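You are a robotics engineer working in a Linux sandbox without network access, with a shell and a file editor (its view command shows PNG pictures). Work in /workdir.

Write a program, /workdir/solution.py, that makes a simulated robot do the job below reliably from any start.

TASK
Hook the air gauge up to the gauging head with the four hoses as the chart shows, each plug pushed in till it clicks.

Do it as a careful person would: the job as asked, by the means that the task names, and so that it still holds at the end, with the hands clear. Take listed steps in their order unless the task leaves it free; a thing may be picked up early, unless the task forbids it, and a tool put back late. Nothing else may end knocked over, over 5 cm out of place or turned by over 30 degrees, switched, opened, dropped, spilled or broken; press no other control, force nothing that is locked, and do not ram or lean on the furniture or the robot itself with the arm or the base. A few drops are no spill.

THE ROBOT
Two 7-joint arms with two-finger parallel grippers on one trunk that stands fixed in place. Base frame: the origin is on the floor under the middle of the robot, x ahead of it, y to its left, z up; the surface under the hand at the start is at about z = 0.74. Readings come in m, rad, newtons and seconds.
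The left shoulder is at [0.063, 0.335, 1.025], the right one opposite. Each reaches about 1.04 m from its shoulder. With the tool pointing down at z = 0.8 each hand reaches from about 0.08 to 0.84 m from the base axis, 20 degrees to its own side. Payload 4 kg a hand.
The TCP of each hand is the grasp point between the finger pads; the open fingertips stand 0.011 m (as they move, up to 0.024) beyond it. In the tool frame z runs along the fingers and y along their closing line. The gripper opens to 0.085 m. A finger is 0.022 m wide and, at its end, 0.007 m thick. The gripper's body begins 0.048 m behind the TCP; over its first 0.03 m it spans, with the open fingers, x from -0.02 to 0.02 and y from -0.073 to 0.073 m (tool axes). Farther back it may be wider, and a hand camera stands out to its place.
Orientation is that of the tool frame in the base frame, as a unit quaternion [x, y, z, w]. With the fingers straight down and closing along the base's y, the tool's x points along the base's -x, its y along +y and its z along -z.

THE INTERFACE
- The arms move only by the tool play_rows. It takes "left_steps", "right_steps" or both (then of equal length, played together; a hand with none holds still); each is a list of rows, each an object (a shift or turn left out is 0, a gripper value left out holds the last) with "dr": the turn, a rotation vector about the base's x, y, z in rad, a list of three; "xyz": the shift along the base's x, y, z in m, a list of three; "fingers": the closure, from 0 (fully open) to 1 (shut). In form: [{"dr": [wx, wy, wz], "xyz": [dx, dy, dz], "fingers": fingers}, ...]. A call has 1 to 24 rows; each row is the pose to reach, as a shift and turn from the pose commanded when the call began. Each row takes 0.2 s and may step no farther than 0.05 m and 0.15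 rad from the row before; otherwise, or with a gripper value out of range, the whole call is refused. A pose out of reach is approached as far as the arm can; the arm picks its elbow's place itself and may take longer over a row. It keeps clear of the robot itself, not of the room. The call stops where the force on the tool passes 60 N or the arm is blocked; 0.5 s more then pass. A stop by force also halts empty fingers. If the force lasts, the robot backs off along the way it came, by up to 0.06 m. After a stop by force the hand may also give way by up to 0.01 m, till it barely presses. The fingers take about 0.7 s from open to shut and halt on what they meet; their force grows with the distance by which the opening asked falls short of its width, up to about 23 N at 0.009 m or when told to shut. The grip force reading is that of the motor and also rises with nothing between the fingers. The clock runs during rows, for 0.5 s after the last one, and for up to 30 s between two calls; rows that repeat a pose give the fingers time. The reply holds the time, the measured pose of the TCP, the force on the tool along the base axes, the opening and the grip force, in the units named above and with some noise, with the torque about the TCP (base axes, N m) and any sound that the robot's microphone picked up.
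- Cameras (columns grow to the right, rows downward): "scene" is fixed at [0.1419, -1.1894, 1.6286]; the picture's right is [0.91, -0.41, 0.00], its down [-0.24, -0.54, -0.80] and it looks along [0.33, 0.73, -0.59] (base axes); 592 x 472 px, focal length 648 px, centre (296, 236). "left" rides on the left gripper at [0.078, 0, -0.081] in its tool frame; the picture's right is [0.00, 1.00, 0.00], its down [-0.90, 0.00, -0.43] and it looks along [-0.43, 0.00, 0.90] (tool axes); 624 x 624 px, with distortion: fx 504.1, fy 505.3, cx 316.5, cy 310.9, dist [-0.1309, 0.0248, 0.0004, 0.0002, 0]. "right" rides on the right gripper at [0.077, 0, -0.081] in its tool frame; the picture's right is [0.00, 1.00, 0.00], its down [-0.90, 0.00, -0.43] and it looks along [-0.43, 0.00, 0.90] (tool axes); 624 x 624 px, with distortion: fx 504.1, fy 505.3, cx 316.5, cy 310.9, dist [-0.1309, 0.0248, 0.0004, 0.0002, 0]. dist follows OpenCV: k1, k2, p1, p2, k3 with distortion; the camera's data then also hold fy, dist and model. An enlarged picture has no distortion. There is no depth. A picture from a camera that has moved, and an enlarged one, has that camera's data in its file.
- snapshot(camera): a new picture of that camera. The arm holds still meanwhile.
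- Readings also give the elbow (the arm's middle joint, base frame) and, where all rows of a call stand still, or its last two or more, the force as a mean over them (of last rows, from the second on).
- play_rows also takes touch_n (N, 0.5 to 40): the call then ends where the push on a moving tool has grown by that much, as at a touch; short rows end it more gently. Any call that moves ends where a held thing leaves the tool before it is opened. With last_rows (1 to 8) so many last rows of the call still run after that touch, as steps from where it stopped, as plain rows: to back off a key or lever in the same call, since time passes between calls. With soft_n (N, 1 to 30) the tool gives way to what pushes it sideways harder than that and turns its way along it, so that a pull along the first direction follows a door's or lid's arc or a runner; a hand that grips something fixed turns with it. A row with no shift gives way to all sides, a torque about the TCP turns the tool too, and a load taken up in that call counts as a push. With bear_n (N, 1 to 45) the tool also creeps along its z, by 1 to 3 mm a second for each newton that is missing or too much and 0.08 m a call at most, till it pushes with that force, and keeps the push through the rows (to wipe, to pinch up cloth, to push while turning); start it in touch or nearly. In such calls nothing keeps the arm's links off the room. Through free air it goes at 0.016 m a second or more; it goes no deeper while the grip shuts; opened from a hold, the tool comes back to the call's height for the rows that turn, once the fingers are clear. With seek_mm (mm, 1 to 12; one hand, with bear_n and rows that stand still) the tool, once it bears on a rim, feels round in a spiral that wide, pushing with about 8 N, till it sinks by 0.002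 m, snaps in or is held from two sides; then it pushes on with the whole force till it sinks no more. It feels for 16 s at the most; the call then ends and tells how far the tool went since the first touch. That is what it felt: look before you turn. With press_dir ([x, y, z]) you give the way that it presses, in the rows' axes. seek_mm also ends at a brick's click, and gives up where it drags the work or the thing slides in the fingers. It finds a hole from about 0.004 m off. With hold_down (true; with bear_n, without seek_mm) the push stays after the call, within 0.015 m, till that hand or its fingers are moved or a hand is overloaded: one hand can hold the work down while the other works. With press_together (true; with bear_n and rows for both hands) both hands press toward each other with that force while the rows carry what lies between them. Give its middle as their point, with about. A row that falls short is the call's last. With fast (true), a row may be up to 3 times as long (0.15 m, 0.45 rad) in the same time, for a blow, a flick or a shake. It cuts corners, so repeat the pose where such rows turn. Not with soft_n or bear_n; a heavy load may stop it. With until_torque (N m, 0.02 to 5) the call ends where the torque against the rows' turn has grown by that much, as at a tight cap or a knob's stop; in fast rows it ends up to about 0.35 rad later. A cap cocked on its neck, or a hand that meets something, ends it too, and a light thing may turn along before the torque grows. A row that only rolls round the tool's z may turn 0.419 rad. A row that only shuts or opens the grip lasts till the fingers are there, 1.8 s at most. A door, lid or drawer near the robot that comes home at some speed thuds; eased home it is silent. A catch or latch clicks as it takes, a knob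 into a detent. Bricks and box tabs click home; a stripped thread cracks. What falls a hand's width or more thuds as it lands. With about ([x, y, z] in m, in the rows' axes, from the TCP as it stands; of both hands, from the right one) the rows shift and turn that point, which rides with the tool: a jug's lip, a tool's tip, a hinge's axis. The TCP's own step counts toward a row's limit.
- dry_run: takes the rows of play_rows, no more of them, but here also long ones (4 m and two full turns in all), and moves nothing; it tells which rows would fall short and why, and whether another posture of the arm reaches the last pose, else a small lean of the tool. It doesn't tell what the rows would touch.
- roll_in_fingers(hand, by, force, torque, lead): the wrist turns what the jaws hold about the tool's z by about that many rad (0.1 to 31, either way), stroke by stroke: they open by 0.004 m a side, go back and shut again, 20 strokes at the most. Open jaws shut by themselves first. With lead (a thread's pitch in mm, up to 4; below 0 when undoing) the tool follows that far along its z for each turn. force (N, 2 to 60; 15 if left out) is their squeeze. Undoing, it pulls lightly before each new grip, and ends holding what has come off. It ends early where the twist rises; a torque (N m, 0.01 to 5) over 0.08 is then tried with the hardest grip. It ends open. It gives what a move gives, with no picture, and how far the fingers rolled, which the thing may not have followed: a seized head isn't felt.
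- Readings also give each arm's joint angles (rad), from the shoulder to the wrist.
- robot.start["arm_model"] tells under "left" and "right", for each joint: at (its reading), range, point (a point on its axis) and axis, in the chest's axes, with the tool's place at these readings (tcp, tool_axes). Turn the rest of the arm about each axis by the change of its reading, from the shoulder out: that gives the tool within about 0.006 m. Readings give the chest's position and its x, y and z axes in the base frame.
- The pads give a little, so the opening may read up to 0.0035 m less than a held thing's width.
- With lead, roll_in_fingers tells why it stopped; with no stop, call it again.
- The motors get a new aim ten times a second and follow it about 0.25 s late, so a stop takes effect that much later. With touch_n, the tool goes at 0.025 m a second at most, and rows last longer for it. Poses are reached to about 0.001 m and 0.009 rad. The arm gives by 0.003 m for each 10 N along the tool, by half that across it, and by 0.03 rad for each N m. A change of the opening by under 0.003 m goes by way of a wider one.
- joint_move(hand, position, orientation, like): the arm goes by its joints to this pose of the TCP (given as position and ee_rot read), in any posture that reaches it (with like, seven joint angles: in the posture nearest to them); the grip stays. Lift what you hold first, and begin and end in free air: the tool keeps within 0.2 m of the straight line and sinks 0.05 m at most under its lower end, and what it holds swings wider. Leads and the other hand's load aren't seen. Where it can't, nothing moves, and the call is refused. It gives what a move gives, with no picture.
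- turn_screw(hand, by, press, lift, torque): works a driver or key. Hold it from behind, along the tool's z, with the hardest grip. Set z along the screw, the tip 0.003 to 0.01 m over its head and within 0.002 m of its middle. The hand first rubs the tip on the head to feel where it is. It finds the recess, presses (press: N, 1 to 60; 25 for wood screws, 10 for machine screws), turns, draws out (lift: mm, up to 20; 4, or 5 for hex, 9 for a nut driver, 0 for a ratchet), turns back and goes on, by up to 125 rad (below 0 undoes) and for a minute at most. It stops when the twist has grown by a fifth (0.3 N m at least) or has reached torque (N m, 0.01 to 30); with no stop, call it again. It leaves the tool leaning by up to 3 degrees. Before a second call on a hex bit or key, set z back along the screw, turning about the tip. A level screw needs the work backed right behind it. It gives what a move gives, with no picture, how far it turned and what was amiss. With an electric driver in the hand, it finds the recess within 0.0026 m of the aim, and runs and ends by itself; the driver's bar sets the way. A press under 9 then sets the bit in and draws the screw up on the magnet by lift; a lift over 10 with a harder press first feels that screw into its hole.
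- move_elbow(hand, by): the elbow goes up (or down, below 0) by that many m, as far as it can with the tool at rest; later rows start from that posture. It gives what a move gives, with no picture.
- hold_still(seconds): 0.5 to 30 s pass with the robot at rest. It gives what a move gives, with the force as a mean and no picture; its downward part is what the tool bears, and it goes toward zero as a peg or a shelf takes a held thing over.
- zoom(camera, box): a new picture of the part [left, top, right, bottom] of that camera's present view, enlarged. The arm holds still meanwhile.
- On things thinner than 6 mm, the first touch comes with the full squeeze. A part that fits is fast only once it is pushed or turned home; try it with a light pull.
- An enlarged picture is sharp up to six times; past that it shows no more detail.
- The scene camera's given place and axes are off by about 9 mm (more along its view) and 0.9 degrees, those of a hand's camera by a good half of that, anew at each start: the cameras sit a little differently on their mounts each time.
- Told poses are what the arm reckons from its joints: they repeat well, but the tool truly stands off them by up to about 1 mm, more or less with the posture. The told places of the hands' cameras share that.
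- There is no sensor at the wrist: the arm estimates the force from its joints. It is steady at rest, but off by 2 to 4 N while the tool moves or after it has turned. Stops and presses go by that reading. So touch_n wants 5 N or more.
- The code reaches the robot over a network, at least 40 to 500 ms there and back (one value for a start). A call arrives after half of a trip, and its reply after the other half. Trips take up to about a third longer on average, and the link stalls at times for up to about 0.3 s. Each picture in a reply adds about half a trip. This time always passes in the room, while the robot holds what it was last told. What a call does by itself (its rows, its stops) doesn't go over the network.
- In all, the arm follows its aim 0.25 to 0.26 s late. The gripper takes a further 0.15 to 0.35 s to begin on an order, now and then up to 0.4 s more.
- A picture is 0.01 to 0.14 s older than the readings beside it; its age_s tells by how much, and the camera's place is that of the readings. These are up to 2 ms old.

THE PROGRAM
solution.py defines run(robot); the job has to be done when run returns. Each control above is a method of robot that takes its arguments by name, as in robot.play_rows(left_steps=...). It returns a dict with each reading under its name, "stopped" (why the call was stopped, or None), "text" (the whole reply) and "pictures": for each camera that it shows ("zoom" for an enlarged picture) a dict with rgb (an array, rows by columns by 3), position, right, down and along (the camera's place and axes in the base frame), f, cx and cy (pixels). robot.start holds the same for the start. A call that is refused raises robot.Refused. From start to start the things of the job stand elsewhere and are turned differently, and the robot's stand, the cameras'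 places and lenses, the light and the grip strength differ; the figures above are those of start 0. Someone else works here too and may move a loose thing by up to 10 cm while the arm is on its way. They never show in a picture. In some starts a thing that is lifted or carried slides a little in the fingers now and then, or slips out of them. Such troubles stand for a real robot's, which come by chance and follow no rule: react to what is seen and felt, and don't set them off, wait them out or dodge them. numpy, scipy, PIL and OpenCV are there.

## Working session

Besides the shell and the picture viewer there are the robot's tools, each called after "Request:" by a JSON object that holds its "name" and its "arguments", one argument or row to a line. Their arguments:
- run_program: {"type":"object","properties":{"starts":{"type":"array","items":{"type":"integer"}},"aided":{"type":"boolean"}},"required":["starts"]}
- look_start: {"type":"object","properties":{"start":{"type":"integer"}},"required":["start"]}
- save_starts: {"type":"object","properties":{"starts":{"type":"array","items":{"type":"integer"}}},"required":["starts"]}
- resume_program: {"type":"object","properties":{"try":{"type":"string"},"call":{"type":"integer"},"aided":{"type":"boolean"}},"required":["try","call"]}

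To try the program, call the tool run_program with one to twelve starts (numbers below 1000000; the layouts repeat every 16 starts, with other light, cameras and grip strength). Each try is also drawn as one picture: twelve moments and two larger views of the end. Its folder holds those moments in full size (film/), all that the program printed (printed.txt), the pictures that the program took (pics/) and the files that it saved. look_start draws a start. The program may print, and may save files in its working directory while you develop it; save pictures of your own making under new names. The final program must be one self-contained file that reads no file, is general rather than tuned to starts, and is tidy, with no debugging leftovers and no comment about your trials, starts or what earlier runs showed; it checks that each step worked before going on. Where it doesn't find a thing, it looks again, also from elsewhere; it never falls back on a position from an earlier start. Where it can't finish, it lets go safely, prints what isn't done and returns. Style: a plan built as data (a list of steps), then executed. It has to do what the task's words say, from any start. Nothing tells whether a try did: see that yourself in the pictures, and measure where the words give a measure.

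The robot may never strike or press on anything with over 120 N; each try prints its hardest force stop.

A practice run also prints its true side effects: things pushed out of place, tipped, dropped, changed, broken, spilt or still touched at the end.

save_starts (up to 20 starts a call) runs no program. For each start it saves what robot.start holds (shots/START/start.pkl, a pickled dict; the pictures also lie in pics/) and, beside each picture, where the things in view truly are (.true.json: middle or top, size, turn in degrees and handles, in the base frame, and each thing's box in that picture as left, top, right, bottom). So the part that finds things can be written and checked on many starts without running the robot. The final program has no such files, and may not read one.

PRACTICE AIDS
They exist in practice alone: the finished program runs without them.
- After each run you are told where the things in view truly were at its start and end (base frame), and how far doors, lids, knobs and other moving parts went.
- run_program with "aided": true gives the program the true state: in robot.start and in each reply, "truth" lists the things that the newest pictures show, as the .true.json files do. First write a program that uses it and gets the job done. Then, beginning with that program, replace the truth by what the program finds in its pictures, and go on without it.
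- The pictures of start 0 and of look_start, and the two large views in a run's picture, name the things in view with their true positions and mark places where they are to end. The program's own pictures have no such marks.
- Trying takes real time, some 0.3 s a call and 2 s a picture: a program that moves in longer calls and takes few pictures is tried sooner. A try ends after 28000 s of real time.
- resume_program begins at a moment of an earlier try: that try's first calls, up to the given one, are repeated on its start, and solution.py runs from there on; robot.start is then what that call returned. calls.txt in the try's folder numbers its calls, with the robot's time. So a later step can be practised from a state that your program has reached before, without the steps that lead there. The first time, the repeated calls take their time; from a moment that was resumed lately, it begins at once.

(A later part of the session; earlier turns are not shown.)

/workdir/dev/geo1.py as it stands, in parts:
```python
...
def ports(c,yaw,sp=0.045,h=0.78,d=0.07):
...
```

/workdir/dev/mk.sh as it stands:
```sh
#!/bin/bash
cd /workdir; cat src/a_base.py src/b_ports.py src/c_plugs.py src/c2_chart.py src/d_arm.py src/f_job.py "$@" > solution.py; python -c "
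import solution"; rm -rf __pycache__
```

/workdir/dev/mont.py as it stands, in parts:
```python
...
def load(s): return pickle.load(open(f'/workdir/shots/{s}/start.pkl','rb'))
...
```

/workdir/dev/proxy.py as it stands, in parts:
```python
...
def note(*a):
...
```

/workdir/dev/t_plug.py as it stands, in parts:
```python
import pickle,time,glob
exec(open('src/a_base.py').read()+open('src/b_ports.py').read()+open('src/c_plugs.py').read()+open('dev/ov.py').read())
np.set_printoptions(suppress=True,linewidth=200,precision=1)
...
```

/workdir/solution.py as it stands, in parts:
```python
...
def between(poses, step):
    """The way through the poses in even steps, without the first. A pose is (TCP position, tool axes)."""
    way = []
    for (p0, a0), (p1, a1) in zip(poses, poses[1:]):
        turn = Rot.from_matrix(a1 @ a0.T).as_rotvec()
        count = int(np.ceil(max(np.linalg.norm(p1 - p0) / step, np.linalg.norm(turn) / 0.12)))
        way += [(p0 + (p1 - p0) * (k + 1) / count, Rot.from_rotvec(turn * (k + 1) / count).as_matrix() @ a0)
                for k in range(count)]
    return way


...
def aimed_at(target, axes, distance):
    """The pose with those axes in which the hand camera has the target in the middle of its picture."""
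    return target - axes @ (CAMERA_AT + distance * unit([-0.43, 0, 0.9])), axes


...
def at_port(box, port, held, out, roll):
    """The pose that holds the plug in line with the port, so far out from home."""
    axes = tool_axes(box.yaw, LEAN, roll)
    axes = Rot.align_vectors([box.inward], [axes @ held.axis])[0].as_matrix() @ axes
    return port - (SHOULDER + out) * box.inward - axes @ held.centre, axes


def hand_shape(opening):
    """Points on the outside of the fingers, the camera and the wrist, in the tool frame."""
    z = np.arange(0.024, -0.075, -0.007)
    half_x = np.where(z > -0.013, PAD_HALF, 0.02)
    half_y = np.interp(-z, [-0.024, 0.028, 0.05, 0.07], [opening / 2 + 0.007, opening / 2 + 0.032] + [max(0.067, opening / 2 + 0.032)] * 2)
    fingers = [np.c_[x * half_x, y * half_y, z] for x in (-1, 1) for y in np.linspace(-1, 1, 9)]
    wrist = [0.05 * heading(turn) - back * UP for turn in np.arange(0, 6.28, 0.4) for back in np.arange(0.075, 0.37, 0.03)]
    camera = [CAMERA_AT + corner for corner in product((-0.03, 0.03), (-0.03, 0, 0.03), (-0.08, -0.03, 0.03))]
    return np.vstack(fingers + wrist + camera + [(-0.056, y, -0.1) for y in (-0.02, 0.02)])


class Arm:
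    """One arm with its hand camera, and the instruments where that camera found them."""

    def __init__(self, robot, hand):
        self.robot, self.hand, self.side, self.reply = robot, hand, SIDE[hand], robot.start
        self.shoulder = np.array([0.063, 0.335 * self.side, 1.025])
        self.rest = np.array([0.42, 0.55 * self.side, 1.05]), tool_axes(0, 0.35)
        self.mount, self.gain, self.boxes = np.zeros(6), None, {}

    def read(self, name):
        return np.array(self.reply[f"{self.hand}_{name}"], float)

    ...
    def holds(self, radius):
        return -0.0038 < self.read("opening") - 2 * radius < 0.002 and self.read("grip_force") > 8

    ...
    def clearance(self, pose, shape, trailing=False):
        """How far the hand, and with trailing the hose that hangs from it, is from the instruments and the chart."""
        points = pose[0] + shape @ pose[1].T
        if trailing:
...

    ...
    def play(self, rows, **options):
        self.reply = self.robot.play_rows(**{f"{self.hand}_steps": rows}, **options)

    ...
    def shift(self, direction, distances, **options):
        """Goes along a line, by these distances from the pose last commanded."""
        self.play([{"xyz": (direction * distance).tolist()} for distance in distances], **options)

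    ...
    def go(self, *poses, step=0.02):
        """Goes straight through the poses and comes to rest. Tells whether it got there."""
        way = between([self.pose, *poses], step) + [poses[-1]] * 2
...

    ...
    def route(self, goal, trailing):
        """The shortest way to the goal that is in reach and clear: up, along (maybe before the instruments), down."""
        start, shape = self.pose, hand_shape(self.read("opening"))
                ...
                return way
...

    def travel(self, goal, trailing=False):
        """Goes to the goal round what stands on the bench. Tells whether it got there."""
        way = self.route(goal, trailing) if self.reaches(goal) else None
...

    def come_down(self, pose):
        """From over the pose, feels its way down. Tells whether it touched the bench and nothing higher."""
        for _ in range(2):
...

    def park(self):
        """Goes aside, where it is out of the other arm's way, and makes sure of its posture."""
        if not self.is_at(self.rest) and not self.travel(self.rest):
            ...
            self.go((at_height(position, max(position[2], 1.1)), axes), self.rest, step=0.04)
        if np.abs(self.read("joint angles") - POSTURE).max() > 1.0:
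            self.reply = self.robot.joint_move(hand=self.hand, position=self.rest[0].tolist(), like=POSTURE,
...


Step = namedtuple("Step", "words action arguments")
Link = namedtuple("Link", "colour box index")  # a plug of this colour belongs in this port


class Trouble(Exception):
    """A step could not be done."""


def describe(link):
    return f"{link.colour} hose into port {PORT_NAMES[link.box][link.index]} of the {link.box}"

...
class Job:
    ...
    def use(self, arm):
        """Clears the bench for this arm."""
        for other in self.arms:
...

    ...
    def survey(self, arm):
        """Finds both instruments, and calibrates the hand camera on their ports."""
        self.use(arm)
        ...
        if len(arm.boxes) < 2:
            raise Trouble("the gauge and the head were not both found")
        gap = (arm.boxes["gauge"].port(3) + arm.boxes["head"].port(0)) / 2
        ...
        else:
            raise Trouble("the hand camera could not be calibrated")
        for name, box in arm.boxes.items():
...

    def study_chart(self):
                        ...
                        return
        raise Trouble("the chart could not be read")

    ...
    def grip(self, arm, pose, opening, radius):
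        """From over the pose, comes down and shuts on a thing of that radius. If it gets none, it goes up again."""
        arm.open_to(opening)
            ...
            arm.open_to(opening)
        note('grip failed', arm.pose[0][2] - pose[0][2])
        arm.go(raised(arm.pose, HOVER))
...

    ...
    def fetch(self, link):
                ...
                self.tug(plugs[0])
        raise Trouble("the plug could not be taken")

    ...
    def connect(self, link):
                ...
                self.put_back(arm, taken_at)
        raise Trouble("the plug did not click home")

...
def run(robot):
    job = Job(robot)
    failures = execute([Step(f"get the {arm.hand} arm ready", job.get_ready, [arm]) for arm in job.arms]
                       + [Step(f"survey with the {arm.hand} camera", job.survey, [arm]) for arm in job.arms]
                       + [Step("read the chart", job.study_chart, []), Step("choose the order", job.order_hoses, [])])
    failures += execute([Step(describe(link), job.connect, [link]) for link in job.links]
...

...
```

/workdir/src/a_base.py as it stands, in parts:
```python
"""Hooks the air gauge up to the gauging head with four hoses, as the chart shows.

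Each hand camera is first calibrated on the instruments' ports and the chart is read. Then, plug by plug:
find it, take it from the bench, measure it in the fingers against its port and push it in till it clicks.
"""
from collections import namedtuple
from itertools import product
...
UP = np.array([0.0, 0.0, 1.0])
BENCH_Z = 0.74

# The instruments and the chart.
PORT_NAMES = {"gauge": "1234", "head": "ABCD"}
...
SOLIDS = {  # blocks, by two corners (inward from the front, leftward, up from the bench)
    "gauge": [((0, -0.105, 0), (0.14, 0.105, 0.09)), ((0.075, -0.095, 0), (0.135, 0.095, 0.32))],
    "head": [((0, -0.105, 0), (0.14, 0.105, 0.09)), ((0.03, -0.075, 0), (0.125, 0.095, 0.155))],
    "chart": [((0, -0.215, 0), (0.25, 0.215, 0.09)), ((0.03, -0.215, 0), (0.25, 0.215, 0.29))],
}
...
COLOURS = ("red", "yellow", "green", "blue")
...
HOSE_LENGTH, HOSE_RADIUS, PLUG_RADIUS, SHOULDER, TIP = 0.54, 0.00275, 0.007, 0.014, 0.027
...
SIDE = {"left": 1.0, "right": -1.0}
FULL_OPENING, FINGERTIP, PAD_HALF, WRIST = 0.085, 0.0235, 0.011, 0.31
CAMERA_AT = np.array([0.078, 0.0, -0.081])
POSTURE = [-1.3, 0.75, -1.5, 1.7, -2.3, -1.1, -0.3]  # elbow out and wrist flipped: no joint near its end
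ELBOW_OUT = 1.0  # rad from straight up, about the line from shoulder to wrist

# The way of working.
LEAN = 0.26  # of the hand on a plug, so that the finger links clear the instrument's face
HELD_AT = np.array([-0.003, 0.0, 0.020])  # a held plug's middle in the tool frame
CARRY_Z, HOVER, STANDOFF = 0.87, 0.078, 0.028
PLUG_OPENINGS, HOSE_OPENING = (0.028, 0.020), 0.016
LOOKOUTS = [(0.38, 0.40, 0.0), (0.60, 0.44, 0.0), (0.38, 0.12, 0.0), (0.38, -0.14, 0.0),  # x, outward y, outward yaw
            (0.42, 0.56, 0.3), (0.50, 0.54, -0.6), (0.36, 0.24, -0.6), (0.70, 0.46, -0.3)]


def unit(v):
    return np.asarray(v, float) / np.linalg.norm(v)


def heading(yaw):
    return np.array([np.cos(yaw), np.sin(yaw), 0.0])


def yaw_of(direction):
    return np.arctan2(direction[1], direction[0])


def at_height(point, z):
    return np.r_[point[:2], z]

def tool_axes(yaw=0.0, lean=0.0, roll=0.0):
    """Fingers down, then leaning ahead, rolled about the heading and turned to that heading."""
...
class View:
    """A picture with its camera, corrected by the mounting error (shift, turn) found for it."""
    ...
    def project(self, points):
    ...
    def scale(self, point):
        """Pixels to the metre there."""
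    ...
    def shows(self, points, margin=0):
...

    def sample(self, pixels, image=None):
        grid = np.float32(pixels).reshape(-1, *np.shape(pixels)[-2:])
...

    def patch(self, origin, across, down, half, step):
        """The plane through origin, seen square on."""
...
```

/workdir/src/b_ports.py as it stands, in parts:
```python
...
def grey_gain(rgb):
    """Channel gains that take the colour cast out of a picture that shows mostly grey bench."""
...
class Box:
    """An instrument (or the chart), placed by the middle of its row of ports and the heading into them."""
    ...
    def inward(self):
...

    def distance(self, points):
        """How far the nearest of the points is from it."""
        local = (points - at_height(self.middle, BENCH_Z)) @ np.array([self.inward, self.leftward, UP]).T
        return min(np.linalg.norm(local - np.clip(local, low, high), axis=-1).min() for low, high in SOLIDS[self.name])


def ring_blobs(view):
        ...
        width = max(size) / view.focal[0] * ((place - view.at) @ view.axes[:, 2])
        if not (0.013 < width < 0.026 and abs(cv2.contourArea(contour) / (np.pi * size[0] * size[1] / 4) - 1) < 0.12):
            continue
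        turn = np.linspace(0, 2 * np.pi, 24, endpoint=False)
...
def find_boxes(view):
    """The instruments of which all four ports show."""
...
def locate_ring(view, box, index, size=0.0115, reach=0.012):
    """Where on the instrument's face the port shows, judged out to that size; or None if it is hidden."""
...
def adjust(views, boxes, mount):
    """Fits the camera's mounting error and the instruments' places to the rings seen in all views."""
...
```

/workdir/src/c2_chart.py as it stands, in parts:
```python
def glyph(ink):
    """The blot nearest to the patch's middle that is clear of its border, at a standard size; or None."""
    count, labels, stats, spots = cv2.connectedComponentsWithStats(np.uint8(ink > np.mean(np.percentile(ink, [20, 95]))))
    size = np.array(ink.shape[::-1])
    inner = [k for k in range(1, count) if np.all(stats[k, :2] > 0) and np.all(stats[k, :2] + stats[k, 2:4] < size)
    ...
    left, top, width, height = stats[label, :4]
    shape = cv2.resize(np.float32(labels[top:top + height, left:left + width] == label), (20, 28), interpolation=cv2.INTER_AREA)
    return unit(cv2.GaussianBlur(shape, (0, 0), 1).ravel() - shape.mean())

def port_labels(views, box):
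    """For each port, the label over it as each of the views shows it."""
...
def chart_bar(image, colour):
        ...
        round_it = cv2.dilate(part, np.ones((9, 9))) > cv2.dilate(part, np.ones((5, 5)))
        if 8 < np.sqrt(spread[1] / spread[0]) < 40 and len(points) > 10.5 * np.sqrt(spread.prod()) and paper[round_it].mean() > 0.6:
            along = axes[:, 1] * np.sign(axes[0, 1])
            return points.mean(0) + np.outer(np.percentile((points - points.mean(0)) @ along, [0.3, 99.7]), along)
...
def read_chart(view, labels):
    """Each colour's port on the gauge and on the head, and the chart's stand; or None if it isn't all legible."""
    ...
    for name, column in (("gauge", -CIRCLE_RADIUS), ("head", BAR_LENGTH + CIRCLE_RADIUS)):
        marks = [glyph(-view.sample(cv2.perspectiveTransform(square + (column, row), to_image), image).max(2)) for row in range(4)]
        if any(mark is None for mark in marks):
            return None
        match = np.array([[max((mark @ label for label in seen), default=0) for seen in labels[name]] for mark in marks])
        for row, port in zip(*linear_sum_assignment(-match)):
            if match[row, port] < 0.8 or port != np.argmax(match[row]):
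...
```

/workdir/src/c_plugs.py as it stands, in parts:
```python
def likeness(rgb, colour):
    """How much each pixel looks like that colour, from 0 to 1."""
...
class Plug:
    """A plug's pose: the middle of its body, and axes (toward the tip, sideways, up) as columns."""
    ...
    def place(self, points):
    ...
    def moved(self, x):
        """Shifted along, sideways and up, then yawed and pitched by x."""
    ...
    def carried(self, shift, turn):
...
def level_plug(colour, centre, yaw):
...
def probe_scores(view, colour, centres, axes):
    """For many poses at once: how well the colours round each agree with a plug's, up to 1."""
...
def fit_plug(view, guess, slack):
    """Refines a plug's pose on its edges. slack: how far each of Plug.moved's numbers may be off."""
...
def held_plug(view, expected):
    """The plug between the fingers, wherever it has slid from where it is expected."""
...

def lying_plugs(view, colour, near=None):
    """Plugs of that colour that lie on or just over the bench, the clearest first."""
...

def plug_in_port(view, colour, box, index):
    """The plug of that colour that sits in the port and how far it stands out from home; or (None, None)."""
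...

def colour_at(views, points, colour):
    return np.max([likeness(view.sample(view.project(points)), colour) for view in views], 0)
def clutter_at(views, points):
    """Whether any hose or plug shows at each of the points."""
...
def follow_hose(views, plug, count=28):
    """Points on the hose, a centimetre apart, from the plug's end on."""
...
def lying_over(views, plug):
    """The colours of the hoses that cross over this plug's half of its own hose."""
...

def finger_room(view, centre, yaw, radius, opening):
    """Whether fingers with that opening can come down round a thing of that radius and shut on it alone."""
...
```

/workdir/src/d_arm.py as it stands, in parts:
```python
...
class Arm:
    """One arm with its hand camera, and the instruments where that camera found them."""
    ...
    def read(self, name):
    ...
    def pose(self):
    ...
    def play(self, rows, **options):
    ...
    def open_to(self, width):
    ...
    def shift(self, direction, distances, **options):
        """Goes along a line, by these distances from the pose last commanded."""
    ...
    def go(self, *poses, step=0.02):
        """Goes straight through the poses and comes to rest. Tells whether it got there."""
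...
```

```bash
cd /workdir; cat > dev/x1.py <<'E'

def run(robot):
    np.set_printoptions(suppress=True, precision=1, linewidth=250)
    arm = Arm(robot, "left")
    p0, a0 = arm.pose
    box = Box("gauge", [0.6127, 0.135, 0.7804], -0.156)
    B = np.array([box.inward, box.leftward, UP])
    def show(tag):
        p, a = arm.pose
        print(tag, 'pos', B @ (p - p0) * 1000, 'rot', B @ Rot.from_matrix(a @ a0.T).as_rotvec() * 1000, 'F', B @ arm.read('ft_force'), arm.reply.get('heard'), (arm.reply['stopped'] or '')[:150], arm.reply['t'])
    for off in ([0,0.0012,0],[0,0,-0.0015],[0,0,0.002],[0,-0.0025,0.0015]):
        arm.go((p0 - 0.003*box.inward + np.array(off) @ B, a0)); arm.go((p0 + np.array(off) @ B, a0))
        arm.shift(box.inward, np.arange(0.002, 0.0121, 0.002), touch_n=12); show('enter %s' % off)
        if (B @ (arm.pose[0]-p0))[0] < 0.0065:
            arm.play([{}] * 3, bear_n=8, seek_mm=4, press_dir=box.inward.tolist()); show(' seek')
        arm.shift(-box.inward, [0.004,0.008,0.012,0.016])
    # let go of a plug that is half in
    arm.go((p0 - 0.003*box.inward, a0)); arm.go((p0, a0))
    arm.shift(box.inward, np.arange(0.002, 0.0101, 0.002)); show('half')
    arm.open_to(0.028)
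    p, a = arm.pose
    arm.go((p - 0.045 * a[:, 2], a))
    robot.hold_still(seconds=5)
    cv2.imwrite('half.png', robot.snapshot(camera='left')['pictures']['left']['rgb'][..., ::-1])
E
dev/mk.sh dev/x1.py
```

```text
(no output)
```

Request:
{"name": "resume_program", "arguments": {
  "try": "010_start19",
  "call": 242
}}

```text
start 19: the program ran to its end; ended at 522 s after 24 calls; force stops 0; side effects: none; picture: runs/012_start19/film.png
truly, at the start (base frame, m): red hose middle [0.588, -0.286, 0.743]; red plug middle [0.733, -0.322, 0.747], turned -116.0 degrees; red plug middle [0.705, -0.379, 0.747], turned -116.0 degrees; blue hose middle [0.616, 0.469, 0.743]; blue plug middle [0.763, 0.44, 0.747], turned -114.0 degrees; blue plug middle [0.737, 0.381, 0.747], turned -114.0 degrees; yellow hose middle [0.495, 0.283, 0.743]; yellow plug middle [0.636, 0.331, 0.747], turned -84.0 degrees; yellow plug middle [0.644, 0.268, 0.747], turned -84.0 degrees; green hose middle [0.459, -0.422, 0.743]; green plug middle [0.605, -0.385, 0.747], turned -88.0 degrees; green plug middle [0.606, -0.449, 0.747], turned -88.0 degrees; gauging head middle [0.663, -0.122, 0.816], turned -97.0 degrees
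truly, at the end (base frame, m): red hose middle [0.492, 0.047, 0.773]; red plug middle [0.612, 0.211, 0.78], turned -98.0 degrees; blue hose middle [0.462, 0.272, 0.75]; blue plug middle [0.6, 0.399, 0.747], turned -63.0 degrees; blue plug middle [0.596, 0.163, 0.778], turned -99.0 degrees; yellow hose middle [0.5, -0.029, 0.761]; yellow plug middle [0.596, 0.111, 0.78], turned -97.0 degrees; yellow plug middle [0.572, -0.186, 0.78], turned -98.0 degrees; green hose middle [0.459, 0.01, 0.757]; green plug middle [0.589, 0.062, 0.78], turned -99.0 degrees; air gauge middle [0.682, 0.124, 0.9], turned -99.0 degrees; gauging head middle [0.663, -0.122, 0.816], turned -97.0 degrees
enter [0, 0.0012, 0] pos [9.6 0.3 0.6] rot [ 0.1  2.  -2. ] F [-6.8 -0.1  3. ] None  467.6
enter [0, 0, -0.0015] pos [ 3.9  0.4 -1.3] rot [-2.4  5.8 -0.3] F [0.7 0.1 0.7] None stopped in row 6 (left hand): the force on the tool changed by as much as was asked; the commanded pose now lies on the row's line, as far along as th 474.5
 seek pos [14.3 -0.7  4.4] rot [ 9.5 34.8 -0.7] F [1.1 0.7 1.6] None stopped in row 3 (left hand): it sank and bears again, or is held from two sides; the commanded pose is now the measured one 491.9
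enter [0, 0, 0.002] pos [10.  -0.   2.1] rot [ 4.4 -1.9 -1.6] F [-6.3  0.3  1.8] None  498.4
enter [0, -0.0025, 0.0015] pos [ 9.6 -0.6  1.6] rot [ 6.6  2.5 10.8] F [-4.5  2.3  3. ] None  504.9
half pos [ 7.7 -0.3  1.2] rot [-1.4 -4.3 -2.3] F [-5.4  1.2  3.1] None  511.3
```

```bash
cd /workdir; python - <<'E'
import pickle,glob,numpy as np
np.set_printoptions(precision=1,suppress=True,linewidth=200)
for f in sorted(glob.glob('runs/010*/log.pkl')):
    L=pickle.load(open(f,'rb')); o=[]
    for i,(n,kw,r) in enumerate(L):
        if kw.get('touch_n')==12 and not r['stopped']:
            h='left' if 'left_steps' in kw else 'right'
            d=np.array(kw[h+'_steps'][-1]['xyz']); u=d/np.linalg.norm(d); l=np.cross([0,0,1],u)
            e=np.array(r[h+'_position'])-L[i-1][2][h+'_position']; F=np.array(r[h+'_ft_force'])
            o.append((e@l*1e3+F@l/2.5, e[2]*1e3+F[2]/2.5, e@l*1e3, e[2]*1e3))
    o=np.array(o); print(f[9:16],'side',o[:,2],'up',o[:,3])
E
```

```text
start17 side [ 0.2  0.4  0.2 -0.3  0.1  0.3 -0.4  0.3] up [0.5 0.7 0.6 0.5 0.5 0.6 0.5 0.4]
start18 side [ 0.4  0.3  0.1  0.1  0.4  0.3 -0.4  0.1] up [0.3 0.4 0.8 0.7 0.  0.1 0.6 0.4]
start19 side [-0.  -1.  -0.1 -0.5  1.  -0.2  0.4 -0.7] up [0.5 0.4 0.6 0.9 0.5 1.1 0.6 0.6]
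start20 side [-0.   0.4  0.6 -0.6 -1.2  0.3  0.3 -0.1] up [ 0.3  0.3  0.6 -0.3  0.   0.2  0.3  0. ]
start21 side [ 0.6  0.3  0.2  0.5 -0.4 -0.5 -0.  -0.6] up [-0.3  0.4  0.9  0.3  0.8  0.6  0.7  0. ]
start22 side [-0.7 -0.   0.8  0.3  0.8  0.1  0.5 -0.3] up [0.5 1.  0.8 0.7 0.6 0.4 0.2 0.5]
start24 side [-0.4 -0.1 -0.3 -0.3 -0.1  0.3  0.1] up [0.4 0.9 0.6 0.4 0.4 0.2 0.5]
start25 side [ 0.6  0.6  0.2 -0.2  0.1  0.3 -0.2 -0.8] up [0.5 0.9 0.4 0.7 0.6 0.2 0.6 0.9]
start26 side [-0.4  0.4 -0.4  0.4 -0.3 -0.2  0.4  0.2] up [0.6 0.7 0.6 0.5 0.5 0.  0.2 0.3]
start27 side [ 0.1 -0.  -0.   0.2 -0.1 -0. ] up [0.6 0.6 0.1 0.  0.1 0.6]
start28 side [ 0.1  0.8 -1.  -0.6 -0.3  0.2  0.9 -0.7] up [0.4 1.2 0.4 0.2 0.5 0.3 0.  0.4]
start29 side [ 0.2  0.5 -0.2  0.  -0.5  0.   0.6  0.6] up [0.5 0.6 0.4 0.4 0.3 0.4 0.5 0.8]
```

View /workdir/runs/012_start19/half.png

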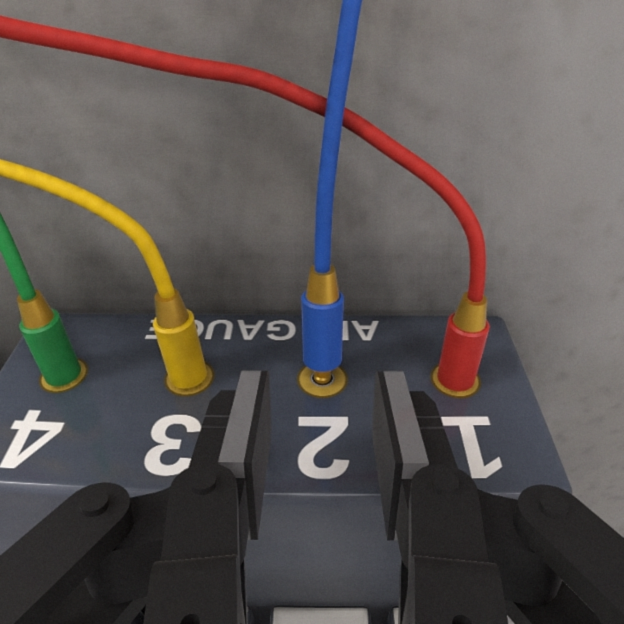

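```bash
cd /workdir; cp -r src /tmp/src_v1; python - <<'E'
import re
def sub(f, a, b, n=1):
    s=open(f).read(); assert s.count(a)>=1, (f,a); open(f,'w').write(s.replace(a,b) if n==0 else s.replace(a,b,n))
A='src/a_base.py'
sub(A,'''"""Hooks the air gauge up to the gauging head with four hoses, as the chart shows.

Each hand camera is first calibrated on the instruments' ports and the chart is read. Then, plug by plug:
find it, take it from the bench, measure it in the fingers against its port and push it in till it clicks.
"""''','''"""Hooks the air gauge up to the gauging head with four hoses, as the chart shows.

Each hand camera is first calibrated on the instruments' ports and the chart is read. Then, plug by plug:
find it, take it from the bench, measure it in the fingers against its port and push it in till it clicks.
At the end every port is looked at, and what is not home is done again.
"""''')
sub(A,'BENCH_Z = 0.74\n','BENCH_Z, BENCH_FRONT, BENCH_HALF_WIDTH = 0.74, 0.27, 0.62\n')
sub(A,'''CAMERA_AT = np.array([0.078, 0.0, -0.081])
''','''CAMERA_AT, CAMERA_ALONG = np.array([0.078, 0.0, -0.081]), np.array([-0.43, 0.0, 0.903])
FINGERS_ROW = 356  # of a hand camera's picture: the fingers may hide what shows below it
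STIFFNESS = 2500.0  # N/m at the tool
''')
s=open(A).read()
i=s.index('# The way of working.'); j=s.index('def unit(v)')
s=s[:i]+'''# The way of working.
LEAN = 0.26  # of the hand on a plug, so that the finger links clear the instrument's face
HELD_AT = np.array([-0.003, 0.0, 0.020])  # a held plug's middle in the tool frame
CARRY_Z, HOVER, STANDOFF = 0.87, 0.078, 0.041
OPENING, OPENINGS = 0.028, (0.028, 0.020, 0.014)  # of the fingers: as a rule, and where there is less room
AIMS = [(0, 0.0005), (0, 0.0015), (0, -0.001), (0.0015, 0.0005), (-0.0015, 0.0005)]  # leftward, up from a port
PUSHES = (8, 12, 15, 17, 19, 22, 25, 28)  # N, in turn till the plug clicks
SURE = 0.65  # the agreement from which on a plug counts as found
ROUNDS = 3

# Places to look from; y and yaw count toward the arm's own side.
OVERVIEWS = [(0.38, 0.12, 0.35), (0.38, -0.1, 0.35), (0.36, 0.2, 0.2), (0.36, -0.16, 0.2),  # x, y, lean
             (0.4, 0.0, 0.5), (0.34, 0.04, 0.1), (0.42, 0.16, 0.55), (0.42, -0.12, 0.55)]
CHART_VIEWS = [(0.3, 0, 0.75), (0.36, 0.15, 0.65), (0.2, 0.1, 0.8), (0.45, -0.2, 0.75),  # y, yaw, lean
               (0.3, 0.5, 0.75), (0.1, -0.3, 0.75)]
LOOKOUTS = [(0.38, 0.40, 0.0), (0.60, 0.44, 0.0), (0.38, 0.12, 0.0), (0.38, -0.14, 0.0),  # x, y, yaw
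            (0.42, 0.56, 0.3), (0.50, 0.54, -0.6), (0.36, 0.24, -0.6), (0.70, 0.46, -0.3)]
CALIBRATION_ANGLES = [(0, 0, 0), (0.55, 0.3, 0), (0, 0.3, 0.35), (0, 0.65, 0),  # yaw, lean, roll
                      (0, 0.3, -0.35), (-0.55, 0.3, 0)]
PORT_ANGLES = [(0, 0.1, 0), (0, 0.1, 0.3), (0, 0.1, -0.3), (0, 0.45, 0)]


'''+s[j:]
s=s.replace('''    def sample(self, pixels, image=None):''','''    def shows_clear(self, points):
        return self.shows(points) & (self.project(points)[..., 1] < FINGERS_ROW)

    def sample(self, pixels, image=None):''')
open(A,'w').write(s)

B='src/b_ports.py'
sub(B,'''    def distance(self, points):
        """How far the nearest of the points is from it."""
        local = (points - at_height(self.middle, BENCH_Z)) @ np.array([self.inward, self.leftward, UP]).T
        return min(np.linalg.norm(local - np.clip(local, low, high), axis=-1).min() for low, high in SOLIDS[self.name])
''','''    def distances(self, points):
        local = (points - at_height(self.middle, BENCH_Z)) @ np.array([self.inward, self.leftward, UP]).T
        return np.min([np.linalg.norm(local - np.clip(local, *block), axis=-1) for block in SOLIDS[self.name]], 0)
''')
sub(B,'''        if not (0.013 < width < 0.026 and abs(cv2.contourArea(contour) / (np.pi * size[0] * size[1] / 4) - 1) < 0.12):
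''','''        oval = np.pi * size[0] * size[1] / 4
        if not (0.013 < width < 0.026 and abs(cv2.contourArea(contour) - oval) < 0.12 * oval):
''')

C='src/c_plugs.py'
s=open(C).read()
i=s.index('def lying_plugs'); j=s.index('def plug_in_port')
s=s[:i]+'''def thick_spots(view, colour, middle, half):
    """Places up to half (mm) from the middle, on its level, where that colour shows too wide for a hose."""
    plan = view.patch(middle, heading(0), heading(np.pi / 2), (half, half), 0.001)
    width = cv2.distanceTransform(np.uint8(likeness(cv2.GaussianBlur(plan, (0, 0), 0.8), colour) > 0.5), cv2.DIST_L2, 5)
    count, labels, stats, middles = cv2.connectedComponentsWithStats(np.uint8(width > 4.6))
    spots = []
    for label in range(1, count):
        area = stats[label, cv2.CC_STAT_AREA]
        if 12 < area < 1500:
            spots.append(middles[label])
        if 180 < area < 1500:
            spots += list(7 * np.argwhere(labels[::7, ::7] == label)[:, ::-1])
    return [middle + np.r_[spot - half, 0] / 1000 for spot in spots]


def lying_plugs(view, colour, near=None):
    """Plugs of that colour that lie on or just over the bench: anywhere in the view, or near that place."""
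    middle, half = (view.at + [0.15, 0, 0], 420) if near is None else (near, 130)
    yaws, along, aside = (grid.ravel() for grid in np.meshgrid(
        np.radians(np.arange(0, 360, 6)), np.arange(-10, 11, 2) / 1000, np.arange(-3, 4, 1.5) / 1000))
    axes = np.c_[np.cos(yaws), np.sin(yaws), 0 * yaws]
    shifts = along[:, None] * axes + aside[:, None] * np.cross(UP, axes)
    rough = []
    for spot in thick_spots(view, colour, at_height(middle, BENCH_Z + PLUG_RADIUS), half):
        scores = probe_scores(view, colour, spot + shifts, axes)
        best = np.argmax(scores)
        if scores[best] > 0.45:
            ties = (scores > scores[best] - 0.02) & (axes @ axes[best] > 0.9)
            rough.append((scores[best], level_plug(colour, spot + shifts[ties].mean(0), yaw_of(axes[ties].mean(0)))))
    plugs = [fit_plug(view, guess.moved(np.r_[ahead, np.zeros(4)]), [0.01, 0.01, 0.001, 0.1, 0.02])
             for guess in best_apart(rough, 0.007) for ahead in (0, 0.004)]
    return best_apart([(plug.agreement, plug) for plug in plugs], 0.011)


def best_apart(scored, distance):
    """Of (score, plug) pairs the plugs, the best first, without those that are within that distance of a better one."""
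    plugs = []
    for _, plug in sorted(scored, key=lambda pair: -pair[0]):
        if all(np.linalg.norm(plug.centre - better.centre) > distance for better in plugs):
            plugs.append(plug)
    return plugs


'''+s[j:]
i=s.index('def plug_in_port'); j=s.index('def colour_at')
s=s[:i]+'''def port_state(view, colour, box, index):
    """Whether that colour's plug is "home" in the port or "loose" in it, or the port "empty"; None if it can't be told.

    Also gives the plug."""
    home = level_plug(colour, box.port(index) - SHOULDER * box.inward, box.yaw)
    plug = max((fit_plug(view, home.moved(np.r_[-out, np.zeros(4)]), [0.005, 0.001, 0.0005, 0.02, 0.02])
                for out in (0, 0.003, 0.006, 0.009)), key=lambda p: p.agreement)
    along, aside, up = home.axes.T @ (plug.centre - home.centre)
    note('port', colour, box.name, index, round(-along, 4), round(aside, 4), round(up, 4), round(plug.agreement, 2))
    if plug.agreement > 0.55 and np.hypot(aside, up) < 0.004:
        return "home" if along > -0.003 else "loose", plug
    return None if locate_ring(view, box, index, reach=0.005) is None else "empty", None


'''+s[j:]
i=s.index('def finger_room')
s=s[:i]+'''def hose_end(views, colour, boxes, start):
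    """A stand-in for a plug that does not show: it lies where its hose ends, followed from near start. Or None."""
    grid = np.stack(np.meshgrid(np.arange(BENCH_FRONT, 0.9, 0.003),
                                np.arange(-BENCH_HALF_WIDTH, BENCH_HALF_WIDTH, 0.003), BENCH_Z), -1)[:, :, 0]
    hose = np.zeros(grid.shape[:2], bool)
    for view in views:
        seen = colour_at([view], grid, colour) > 0.5
        sight_lines = np.linspace(grid[seen], view.at, 30)
        seen[seen] = np.min([box.distances(sight_lines) for box in boxes], (0, 1)) > 0.005
        hose |= seen
    bridged = cv2.dilate(np.uint8(hose), np.ones((5, 5)))
    _, labels, stats, _ = cv2.connectedComponentsWithStats(bridged)
    hose &= stats[labels, cv2.CC_STAT_AREA] > 100
    if not hose.any():
        return None
    distance = np.where(hose, np.linalg.norm(grid - start, axis=2), np.inf)
    reached, steps = np.uint8(distance == distance.min()), np.zeros(hose.shape)
    for _ in range(300):
        steps += 1 - reached
        reached = cv2.dilate(reached, np.ones((3, 3))) & bridged
    steps[~hose | (reached == 0)] = -np.inf
    end = grid[np.unravel_index(np.argmax(steps), steps.shape)]
    near = np.isfinite(steps) & (np.linalg.norm(grid - end, axis=2) < 0.03)
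    yaw = yaw_of(end - grid[near].mean(0))
    return level_plug(colour, end + 0.02 * heading(yaw) + PLUG_RADIUS * UP, yaw)


def finger_room(view, centre, yaw, radius, opening):
    """Whether fingers with that opening can come down on both sides of centre and shut on what lies there alone."""
    aside = np.arange(radius + 0.0022, opening / 2 + 0.0085, 0.001)
    along, aside = np.meshgrid(np.arange(-0.012, 0.0121, 0.002), np.r_[-aside, aside])
    points = centre + along[..., None] * heading(yaw) + aside[..., None] * heading(yaw + np.pi / 2)
    return view.shows_clear(points).all() and clutter_at([view], points).sum() < 8
'''
open(C,'w').write(s)

H='src/c2_chart.py'
sub(H,'''    count, labels, stats, spots = cv2.connectedComponentsWithStats(np.uint8(ink > np.mean(np.percentile(ink, [20, 95]))))
''','''    blots = np.uint8(ink > np.mean(np.percentile(ink, [20, 95])))
    count, labels, stats, spots = cv2.connectedComponentsWithStats(blots)
''')
sub(H,'''    shape = cv2.resize(np.float32(labels[top:top + height, left:left + width] == label), (20, 28), interpolation=cv2.INTER_AREA)
''','''    shape = np.float32(labels[top:top + height, left:left + width] == label)
    shape = cv2.resize(shape, (20, 28), interpolation=cv2.INTER_AREA)
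''')
sub(H,'''        if 8 < np.sqrt(spread[1] / spread[0]) < 40 and len(points) > 10.5 * np.sqrt(spread.prod()) and paper[round_it].mean() > 0.6:
''','''        slender, solid = 64 * spread[0] < spread[1] < 1600 * spread[0], len(points) ** 2 > 110 * spread.prod()
        if slender and solid and paper[round_it].mean() > 0.6:
''')
sub(H,'''        marks = [glyph(-view.sample(cv2.perspectiveTransform(square + (column, row), to_image), image).max(2)) for row in range(4)]
        if any(mark is None for mark in marks):
            return None
        match = np.array([[max((mark @ label for label in seen), default=0) for seen in labels[name]] for mark in marks])
''','''        circles = [view.sample(cv2.perspectiveTransform(square + (column, row), to_image), image) for row in range(4)]
        marks = [glyph(-circle.max(2)) for circle in circles]
        if any(mark is None for mark in marks):
            return None
        match = np.array([[max((mark @ label for label in seen), default=0) for seen in labels[name]]
                          for mark in marks])
''')
E
cat > src/d_arm.py <<'E'


def between(poses, step):
    """The way through the poses in even steps, without the first. A pose is (TCP position, tool axes)."""
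    way = []
    for (p0, a0), (p1, a1) in zip(poses, poses[1:]):
        turn = Rot.from_matrix(a1 @ a0.T).as_rotvec()
        count = int(np.ceil(max(np.linalg.norm(p1 - p0) / step, np.linalg.norm(turn) / 0.12)))
        way += [(p0 + (p1 - p0) * (k + 1) / count, Rot.from_rotvec(turn * (k + 1) / count).as_matrix() @ a0)
                for k in range(count)]
    return way


def raised(pose, by):
    return pose[0] + by * UP, pose[1]


def tool_yaw(axes):
    return yaw_of(np.cross(axes[:, 1], UP))


def aimed_at(target, axes, distance):
    """The pose with those axes in which the hand camera has the target in the middle of its picture."""
    return target - axes @ (CAMERA_AT + distance * CAMERA_ALONG), axes


def on_bench(point, yaw, lean):
    """The pose in which the fingertips touch the bench on both sides of that point."""
    axes = tool_axes(yaw, lean)
    height = BENCH_Z + FINGERTIP * np.cos(lean) + PAD_HALF * np.sin(lean)
    return at_height(point - HELD_AT[2] * axes[:, 2], height), axes


def pad_place(plug, shift=0.0):
    """Where on a plug the middle of the pads belongs, or that much nearer to its tip."""
    return plug.place([HELD_AT[0] + shift, 0, 0])


def usual_hold(colour):
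    """A plug as it is meant to sit in the fingers, in the tool frame."""
    return Plug(colour, HELD_AT, tool_axes(0, LEAN).T, held=True)


def at_port(box, port, held, out, roll):
    """The pose that holds the plug in line with the port, so far out from home."""
    axes = tool_axes(box.yaw, LEAN, roll)
    axes = Rot.align_vectors([box.inward], [axes @ held.axis])[0].as_matrix() @ axes
    return port - (SHOULDER + out) * box.inward - axes @ held.centre, axes


def hand_shape(opening):
    """Points on the outside of the fingers, the camera and the wrist, in the tool frame."""
    z = np.arange(0.024, -0.075, -0.007)
    knuckle = opening / 2 + 0.032
    half_x = np.where(z > -0.013, PAD_HALF, 0.02)
    half_y = np.interp(-z, [-0.024, 0.028, 0.05], [opening / 2 + 0.007, knuckle, max(0.067, knuckle)])
    fingers = [np.c_[x * half_x, y * half_y, z] for x in (-1, 1) for y in np.linspace(-1, 1, 9)]
    wrist = [0.05 * heading(turn) - back * UP
             for turn in np.arange(0, 6.28, 0.4) for back in np.arange(0.075, 0.37, 0.03)]
    camera = [CAMERA_AT + corner for corner in product((-0.03, 0.03), (-0.03, 0, 0.03), (-0.08, -0.03, 0.03))]
    return np.vstack(fingers + wrist + camera + [(-0.056, y, -0.1) for y in (-0.02, 0.02)])


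class Arm:
    """One arm with its hand camera, and the instruments where that camera found them."""

    def __init__(self, robot, hand):
        self.robot, self.hand, self.side, self.reply = robot, hand, SIDE[hand], robot.start
        self.shoulder = np.array([0.063, 0.335 * self.side, 1.025])
        self.rest = np.array([0.42, 0.55 * self.side, 1.05]), tool_axes(0, 0.35)
        self.mount, self.gain, self.boxes = np.zeros(6), None, {}
        self.put_down_at = None  # while it holds something: a pose on the bench where it can let go of it

    # Sensing

    def read(self, name):
        return np.array(self.reply[f"{self.hand}_{name}"], float)

    @property
    def pose(self):
        return self.read("position"), Rot.from_quat(self.read("ee_rot")).as_matrix()

    def is_at(self, pose):
        position, axes = self.pose
        return np.linalg.norm(position - pose[0]) < 0.006 and Rot.from_matrix(axes @ pose[1].T).magnitude() < 0.04

    def holds(self, radius):
        return -0.0038 < self.read("opening") - 2 * radius < 0.002 and self.read("grip_force") > 8

    def heard_click(self):
        return any(word in (self.reply.get("heard") or "") for word in ("snap", "click"))

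    def look(self):
        picture = self.robot.snapshot(camera=self.hand)["pictures"][self.hand]
        if self.gain is None:
            self.gain = grey_gain(picture["rgb"])
        return View(picture, self.mount, self.gain)

    def look_from(self, pose):
        """The view from that pose, or None if the hand can't get there."""
        return self.look() if self.fits(pose, self.read("opening"), 0.015) and self.travel(pose) else None

    def look_at_fingertips(self):
        picture = self.robot.zoom(camera=self.hand, box=[187, 300, 447, 560])["pictures"]["zoom"]
        return View(picture, self.mount, self.gain)

    # Where it can go

    def stretch(self, pose):
        return np.linalg.norm(pose[0] - WRIST * pose[1][:, 2] - self.shoulder)

    def reaches(self, pose):
        return 0.262 < self.stretch(pose) < 0.722 and -2.7 < self.side * tool_yaw(pose[1]) < 1.6

    def clearance(self, pose, shape, trailing=False):
        """How far the hand, and with trailing the hose that hangs from it, is from the instruments and the chart."""
        points = pose[0] + shape @ pose[1].T
        if trailing:
            points = np.vstack([points, at_height(pose[0], BENCH_Z)])
        return min((box.distances(points).min() for box in self.boxes.values()), default=1.0)

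    def fits(self, pose, opening, margin=0.004):
        return self.reaches(pose) and self.clearance(pose, hand_shape(opening)) > margin

    def roll_for(self, link, held):
        """The roll about the held plug with which it can push it home in the link's port, or None."""
        box, shape, costs = self.boxes[link.box], hand_shape(OPENING), {}
        for roll in np.arange(-0.6, 0.61, 0.05):
            home, waiting = (at_port(box, box.port(link.index), held, out, roll) for out in (0, STANDOFF + 0.014))
            room = self.clearance(home, shape)
            if self.reaches(home) and self.reaches(waiting) and room > 0.0025:
                costs[roll] = abs(roll) + 12 * max(0, self.stretch(home) - 0.67) + 60 * max(0, 0.008 - room)
        return min(costs, key=costs.get, default=None)

    def route(self, goal, trailing):
        """The shortest way to the goal that is in reach and clear: up, along (maybe before the instruments), down."""
        start, shape = self.pose, hand_shape(self.read("opening"))
        first, last = (raised(pose, max(0, CARRY_Z - pose[0][2])) for pose in (start, goal))
        margin = min(0.025, *(self.clearance(pose, shape, trailing) - 0.002 for pose in (start, goal)))
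        lane = min((box.port(i)[0] for box in self.boxes.values() for i in (0, 3)), default=0.5) - 0.09

        def detours(position, axes):
            return [[]] + [[(np.array([lane, position[1] + out * self.side, position[2]]),
                             tool_axes(tool_yaw(axes) / 2))] for out in (0, 0.1)]

        ways = [between([start, first, *a, *b, last, goal], 0.04) for a, b in product(detours(*first), detours(*last))]
        for way in sorted(ways, key=len):
            if (all(map(self.reaches, way)) or not self.reaches(start)) and all(
                    self.clearance(pose, shape, trailing) > margin for pose in way):
                return way
        return None

    # Moving

    def play(self, rows, **options):
        self.reply = self.robot.play_rows(**{f"{self.hand}_steps": rows}, **options)

    def open_to(self, width):
        self.play([{"fingers": float(np.clip(1 - width / FULL_OPENING, 0, 1))}])

    def shift(self, direction, distances, **options):
        """Goes along a line, by these distances from the pose last commanded."""
        self.play([{"xyz": (direction * distance).tolist()} for distance in distances], **options)

    def press(self, force, axes):
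        """Corrects its aim toward pushing with that force and no other, and toward those tool axes."""
        shift = (force + self.read("ft_force")) / STIFFNESS
        turn = 0.7 * Rot.from_matrix(axes @ self.pose[1].T).as_rotvec()
        self.play([{"xyz": shift.tolist(), "dr": turn.tolist()}] * 3)

    def follow(self, way):
        position, axes = self.pose
        self.play([{"xyz": (p - position).tolist(), "dr": Rot.from_matrix(a @ axes.T).as_rotvec().tolist()}
                   for p, a in way])
        return not self.reply["stopped"] and self.is_at(way[-1]) and np.linalg.norm(self.read("ft_force")) < 14

    def go(self, *poses, step=0.02):
        """Goes straight through the poses and comes to rest. Tells whether it got there."""
        way = between([self.pose, *poses], step) + [poses[-1]] * 2
        return all(self.follow(way[first:first + 24]) for first in range(0, len(way), 24))

    def keep_elbow_out(self):
        position, axes = self.pose
        line = unit(position - WRIST * axes[:, 2] - self.shoulder)
        top = unit(UP - line * line[2])
        up, out = np.array([top, self.side * np.cross(top, line)]) @ (self.read("elbow") - self.shoulder)
        if out > 0 and abs(np.arctan2(out, up) - ELBOW_OUT) > 0.25:
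            rise = top[2] * (np.hypot(up, out) * np.cos(ELBOW_OUT) - up)
            self.reply = self.robot.move_elbow(hand=self.hand, by=float(rise))

    def travel(self, goal, trailing=False):
        """Goes to the goal round what stands on the bench. Tells whether it got there."""
        way = self.route(goal, trailing) if self.reaches(goal) else None
        if way is None:
            note('EV no route', self.hand, goal[0].round(3))
            return False
        for first in range(0, len(way), 6):
            if self.pose[0][2] > CARRY_Z - 0.04:
                self.keep_elbow_out()
            if not self.follow(way[first:first + 6] + ([goal] * 2 if first + 6 >= len(way) else [])):
                note('EV travel failed', self.hand, goal[0].round(3), self.read('ft_force'))
                return False
        return True

    def come_down(self, pose):
        """From over the pose, feels its way down. Tells whether it touched the bench and nothing higher."""
        for _ in range(2):
            depth = self.pose[0][2] - pose[0][2]
            free = np.linspace(0, depth - 0.012, 15)[1:] if depth > 0.016 else []
            self.shift(-UP, np.r_[free, np.linspace(max(depth - 0.010, 0.002), depth + 0.006, 9)], touch_n=8)
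            if self.pose[0][2] < pose[0][2] + 0.003:
                self.shift(UP, [0.001])
                return True
        return False

    def grip(self, pose, opening, radius):
        """From over the pose, comes down and shuts on a thing of that radius. If it gets none, it goes up again."""
        self.open_to(opening)
        if self.go(raised(pose, self.pose[0][2] - pose[0][2])) and self.come_down(pose):
            self.open_to(0)
            note('grip', self.pose[0][2] - pose[0][2], self.read('opening'), self.read('grip_force'))
            if self.holds(radius):
                self.put_down_at = pose
                return True
        note('grip failed', self.pose[0][2] - pose[0][2])
        self.let_go(opening)
        return False

    def let_go(self, opening=OPENING):
        """Opens the fingers and draws them back."""
        self.open_to(opening)
        self.put_down_at = None
        position, axes = self.pose
        self.go((position - 0.045 * axes[:, 2], axes))

    def put_down(self):
        """Lays what it may still hold on the bench, and lets go."""
        if self.put_down_at is not None:
            if self.read("opening") > 0.002:
                self.travel(raised(self.put_down_at, 0.04), trailing=True)
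                self.come_down(raised(self.put_down_at, 0.002))
            self.let_go()

    def park(self):
        """Goes aside, where it is out of the other arm's way, and makes sure of its posture."""
        if not self.is_at(self.rest) and not self.travel(self.rest):
            position, axes = self.pose
            self.go((at_height(position, max(position[2], 1.1)), axes), self.rest, step=0.04)
        if np.abs(self.read("joint angles") - POSTURE).max() > 1.0:
            self.reply = self.robot.joint_move(hand=self.hand, position=self.rest[0].tolist(), like=POSTURE,
                                               orientation=Rot.from_matrix(self.rest[1]).as_quat().tolist())
        if not self.is_at(self.rest):
            raise Trouble(f"the {self.hand} arm did not get out of the way")
E
cat > src/e_tug.py <<'E'


def free_opening(arm, view, point, yaw, lean, radius):
    """The widest opening with which the fingers can come down round a thing of that radius there, or None."""
    return next((opening for opening in OPENINGS if opening > 2 * radius + 0.005
                 and arm.fits(on_bench(point, yaw, lean), opening)
                 and finger_room(view, point, yaw, radius, opening)), None)


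def tug_grips(arm, view, plug, hose):
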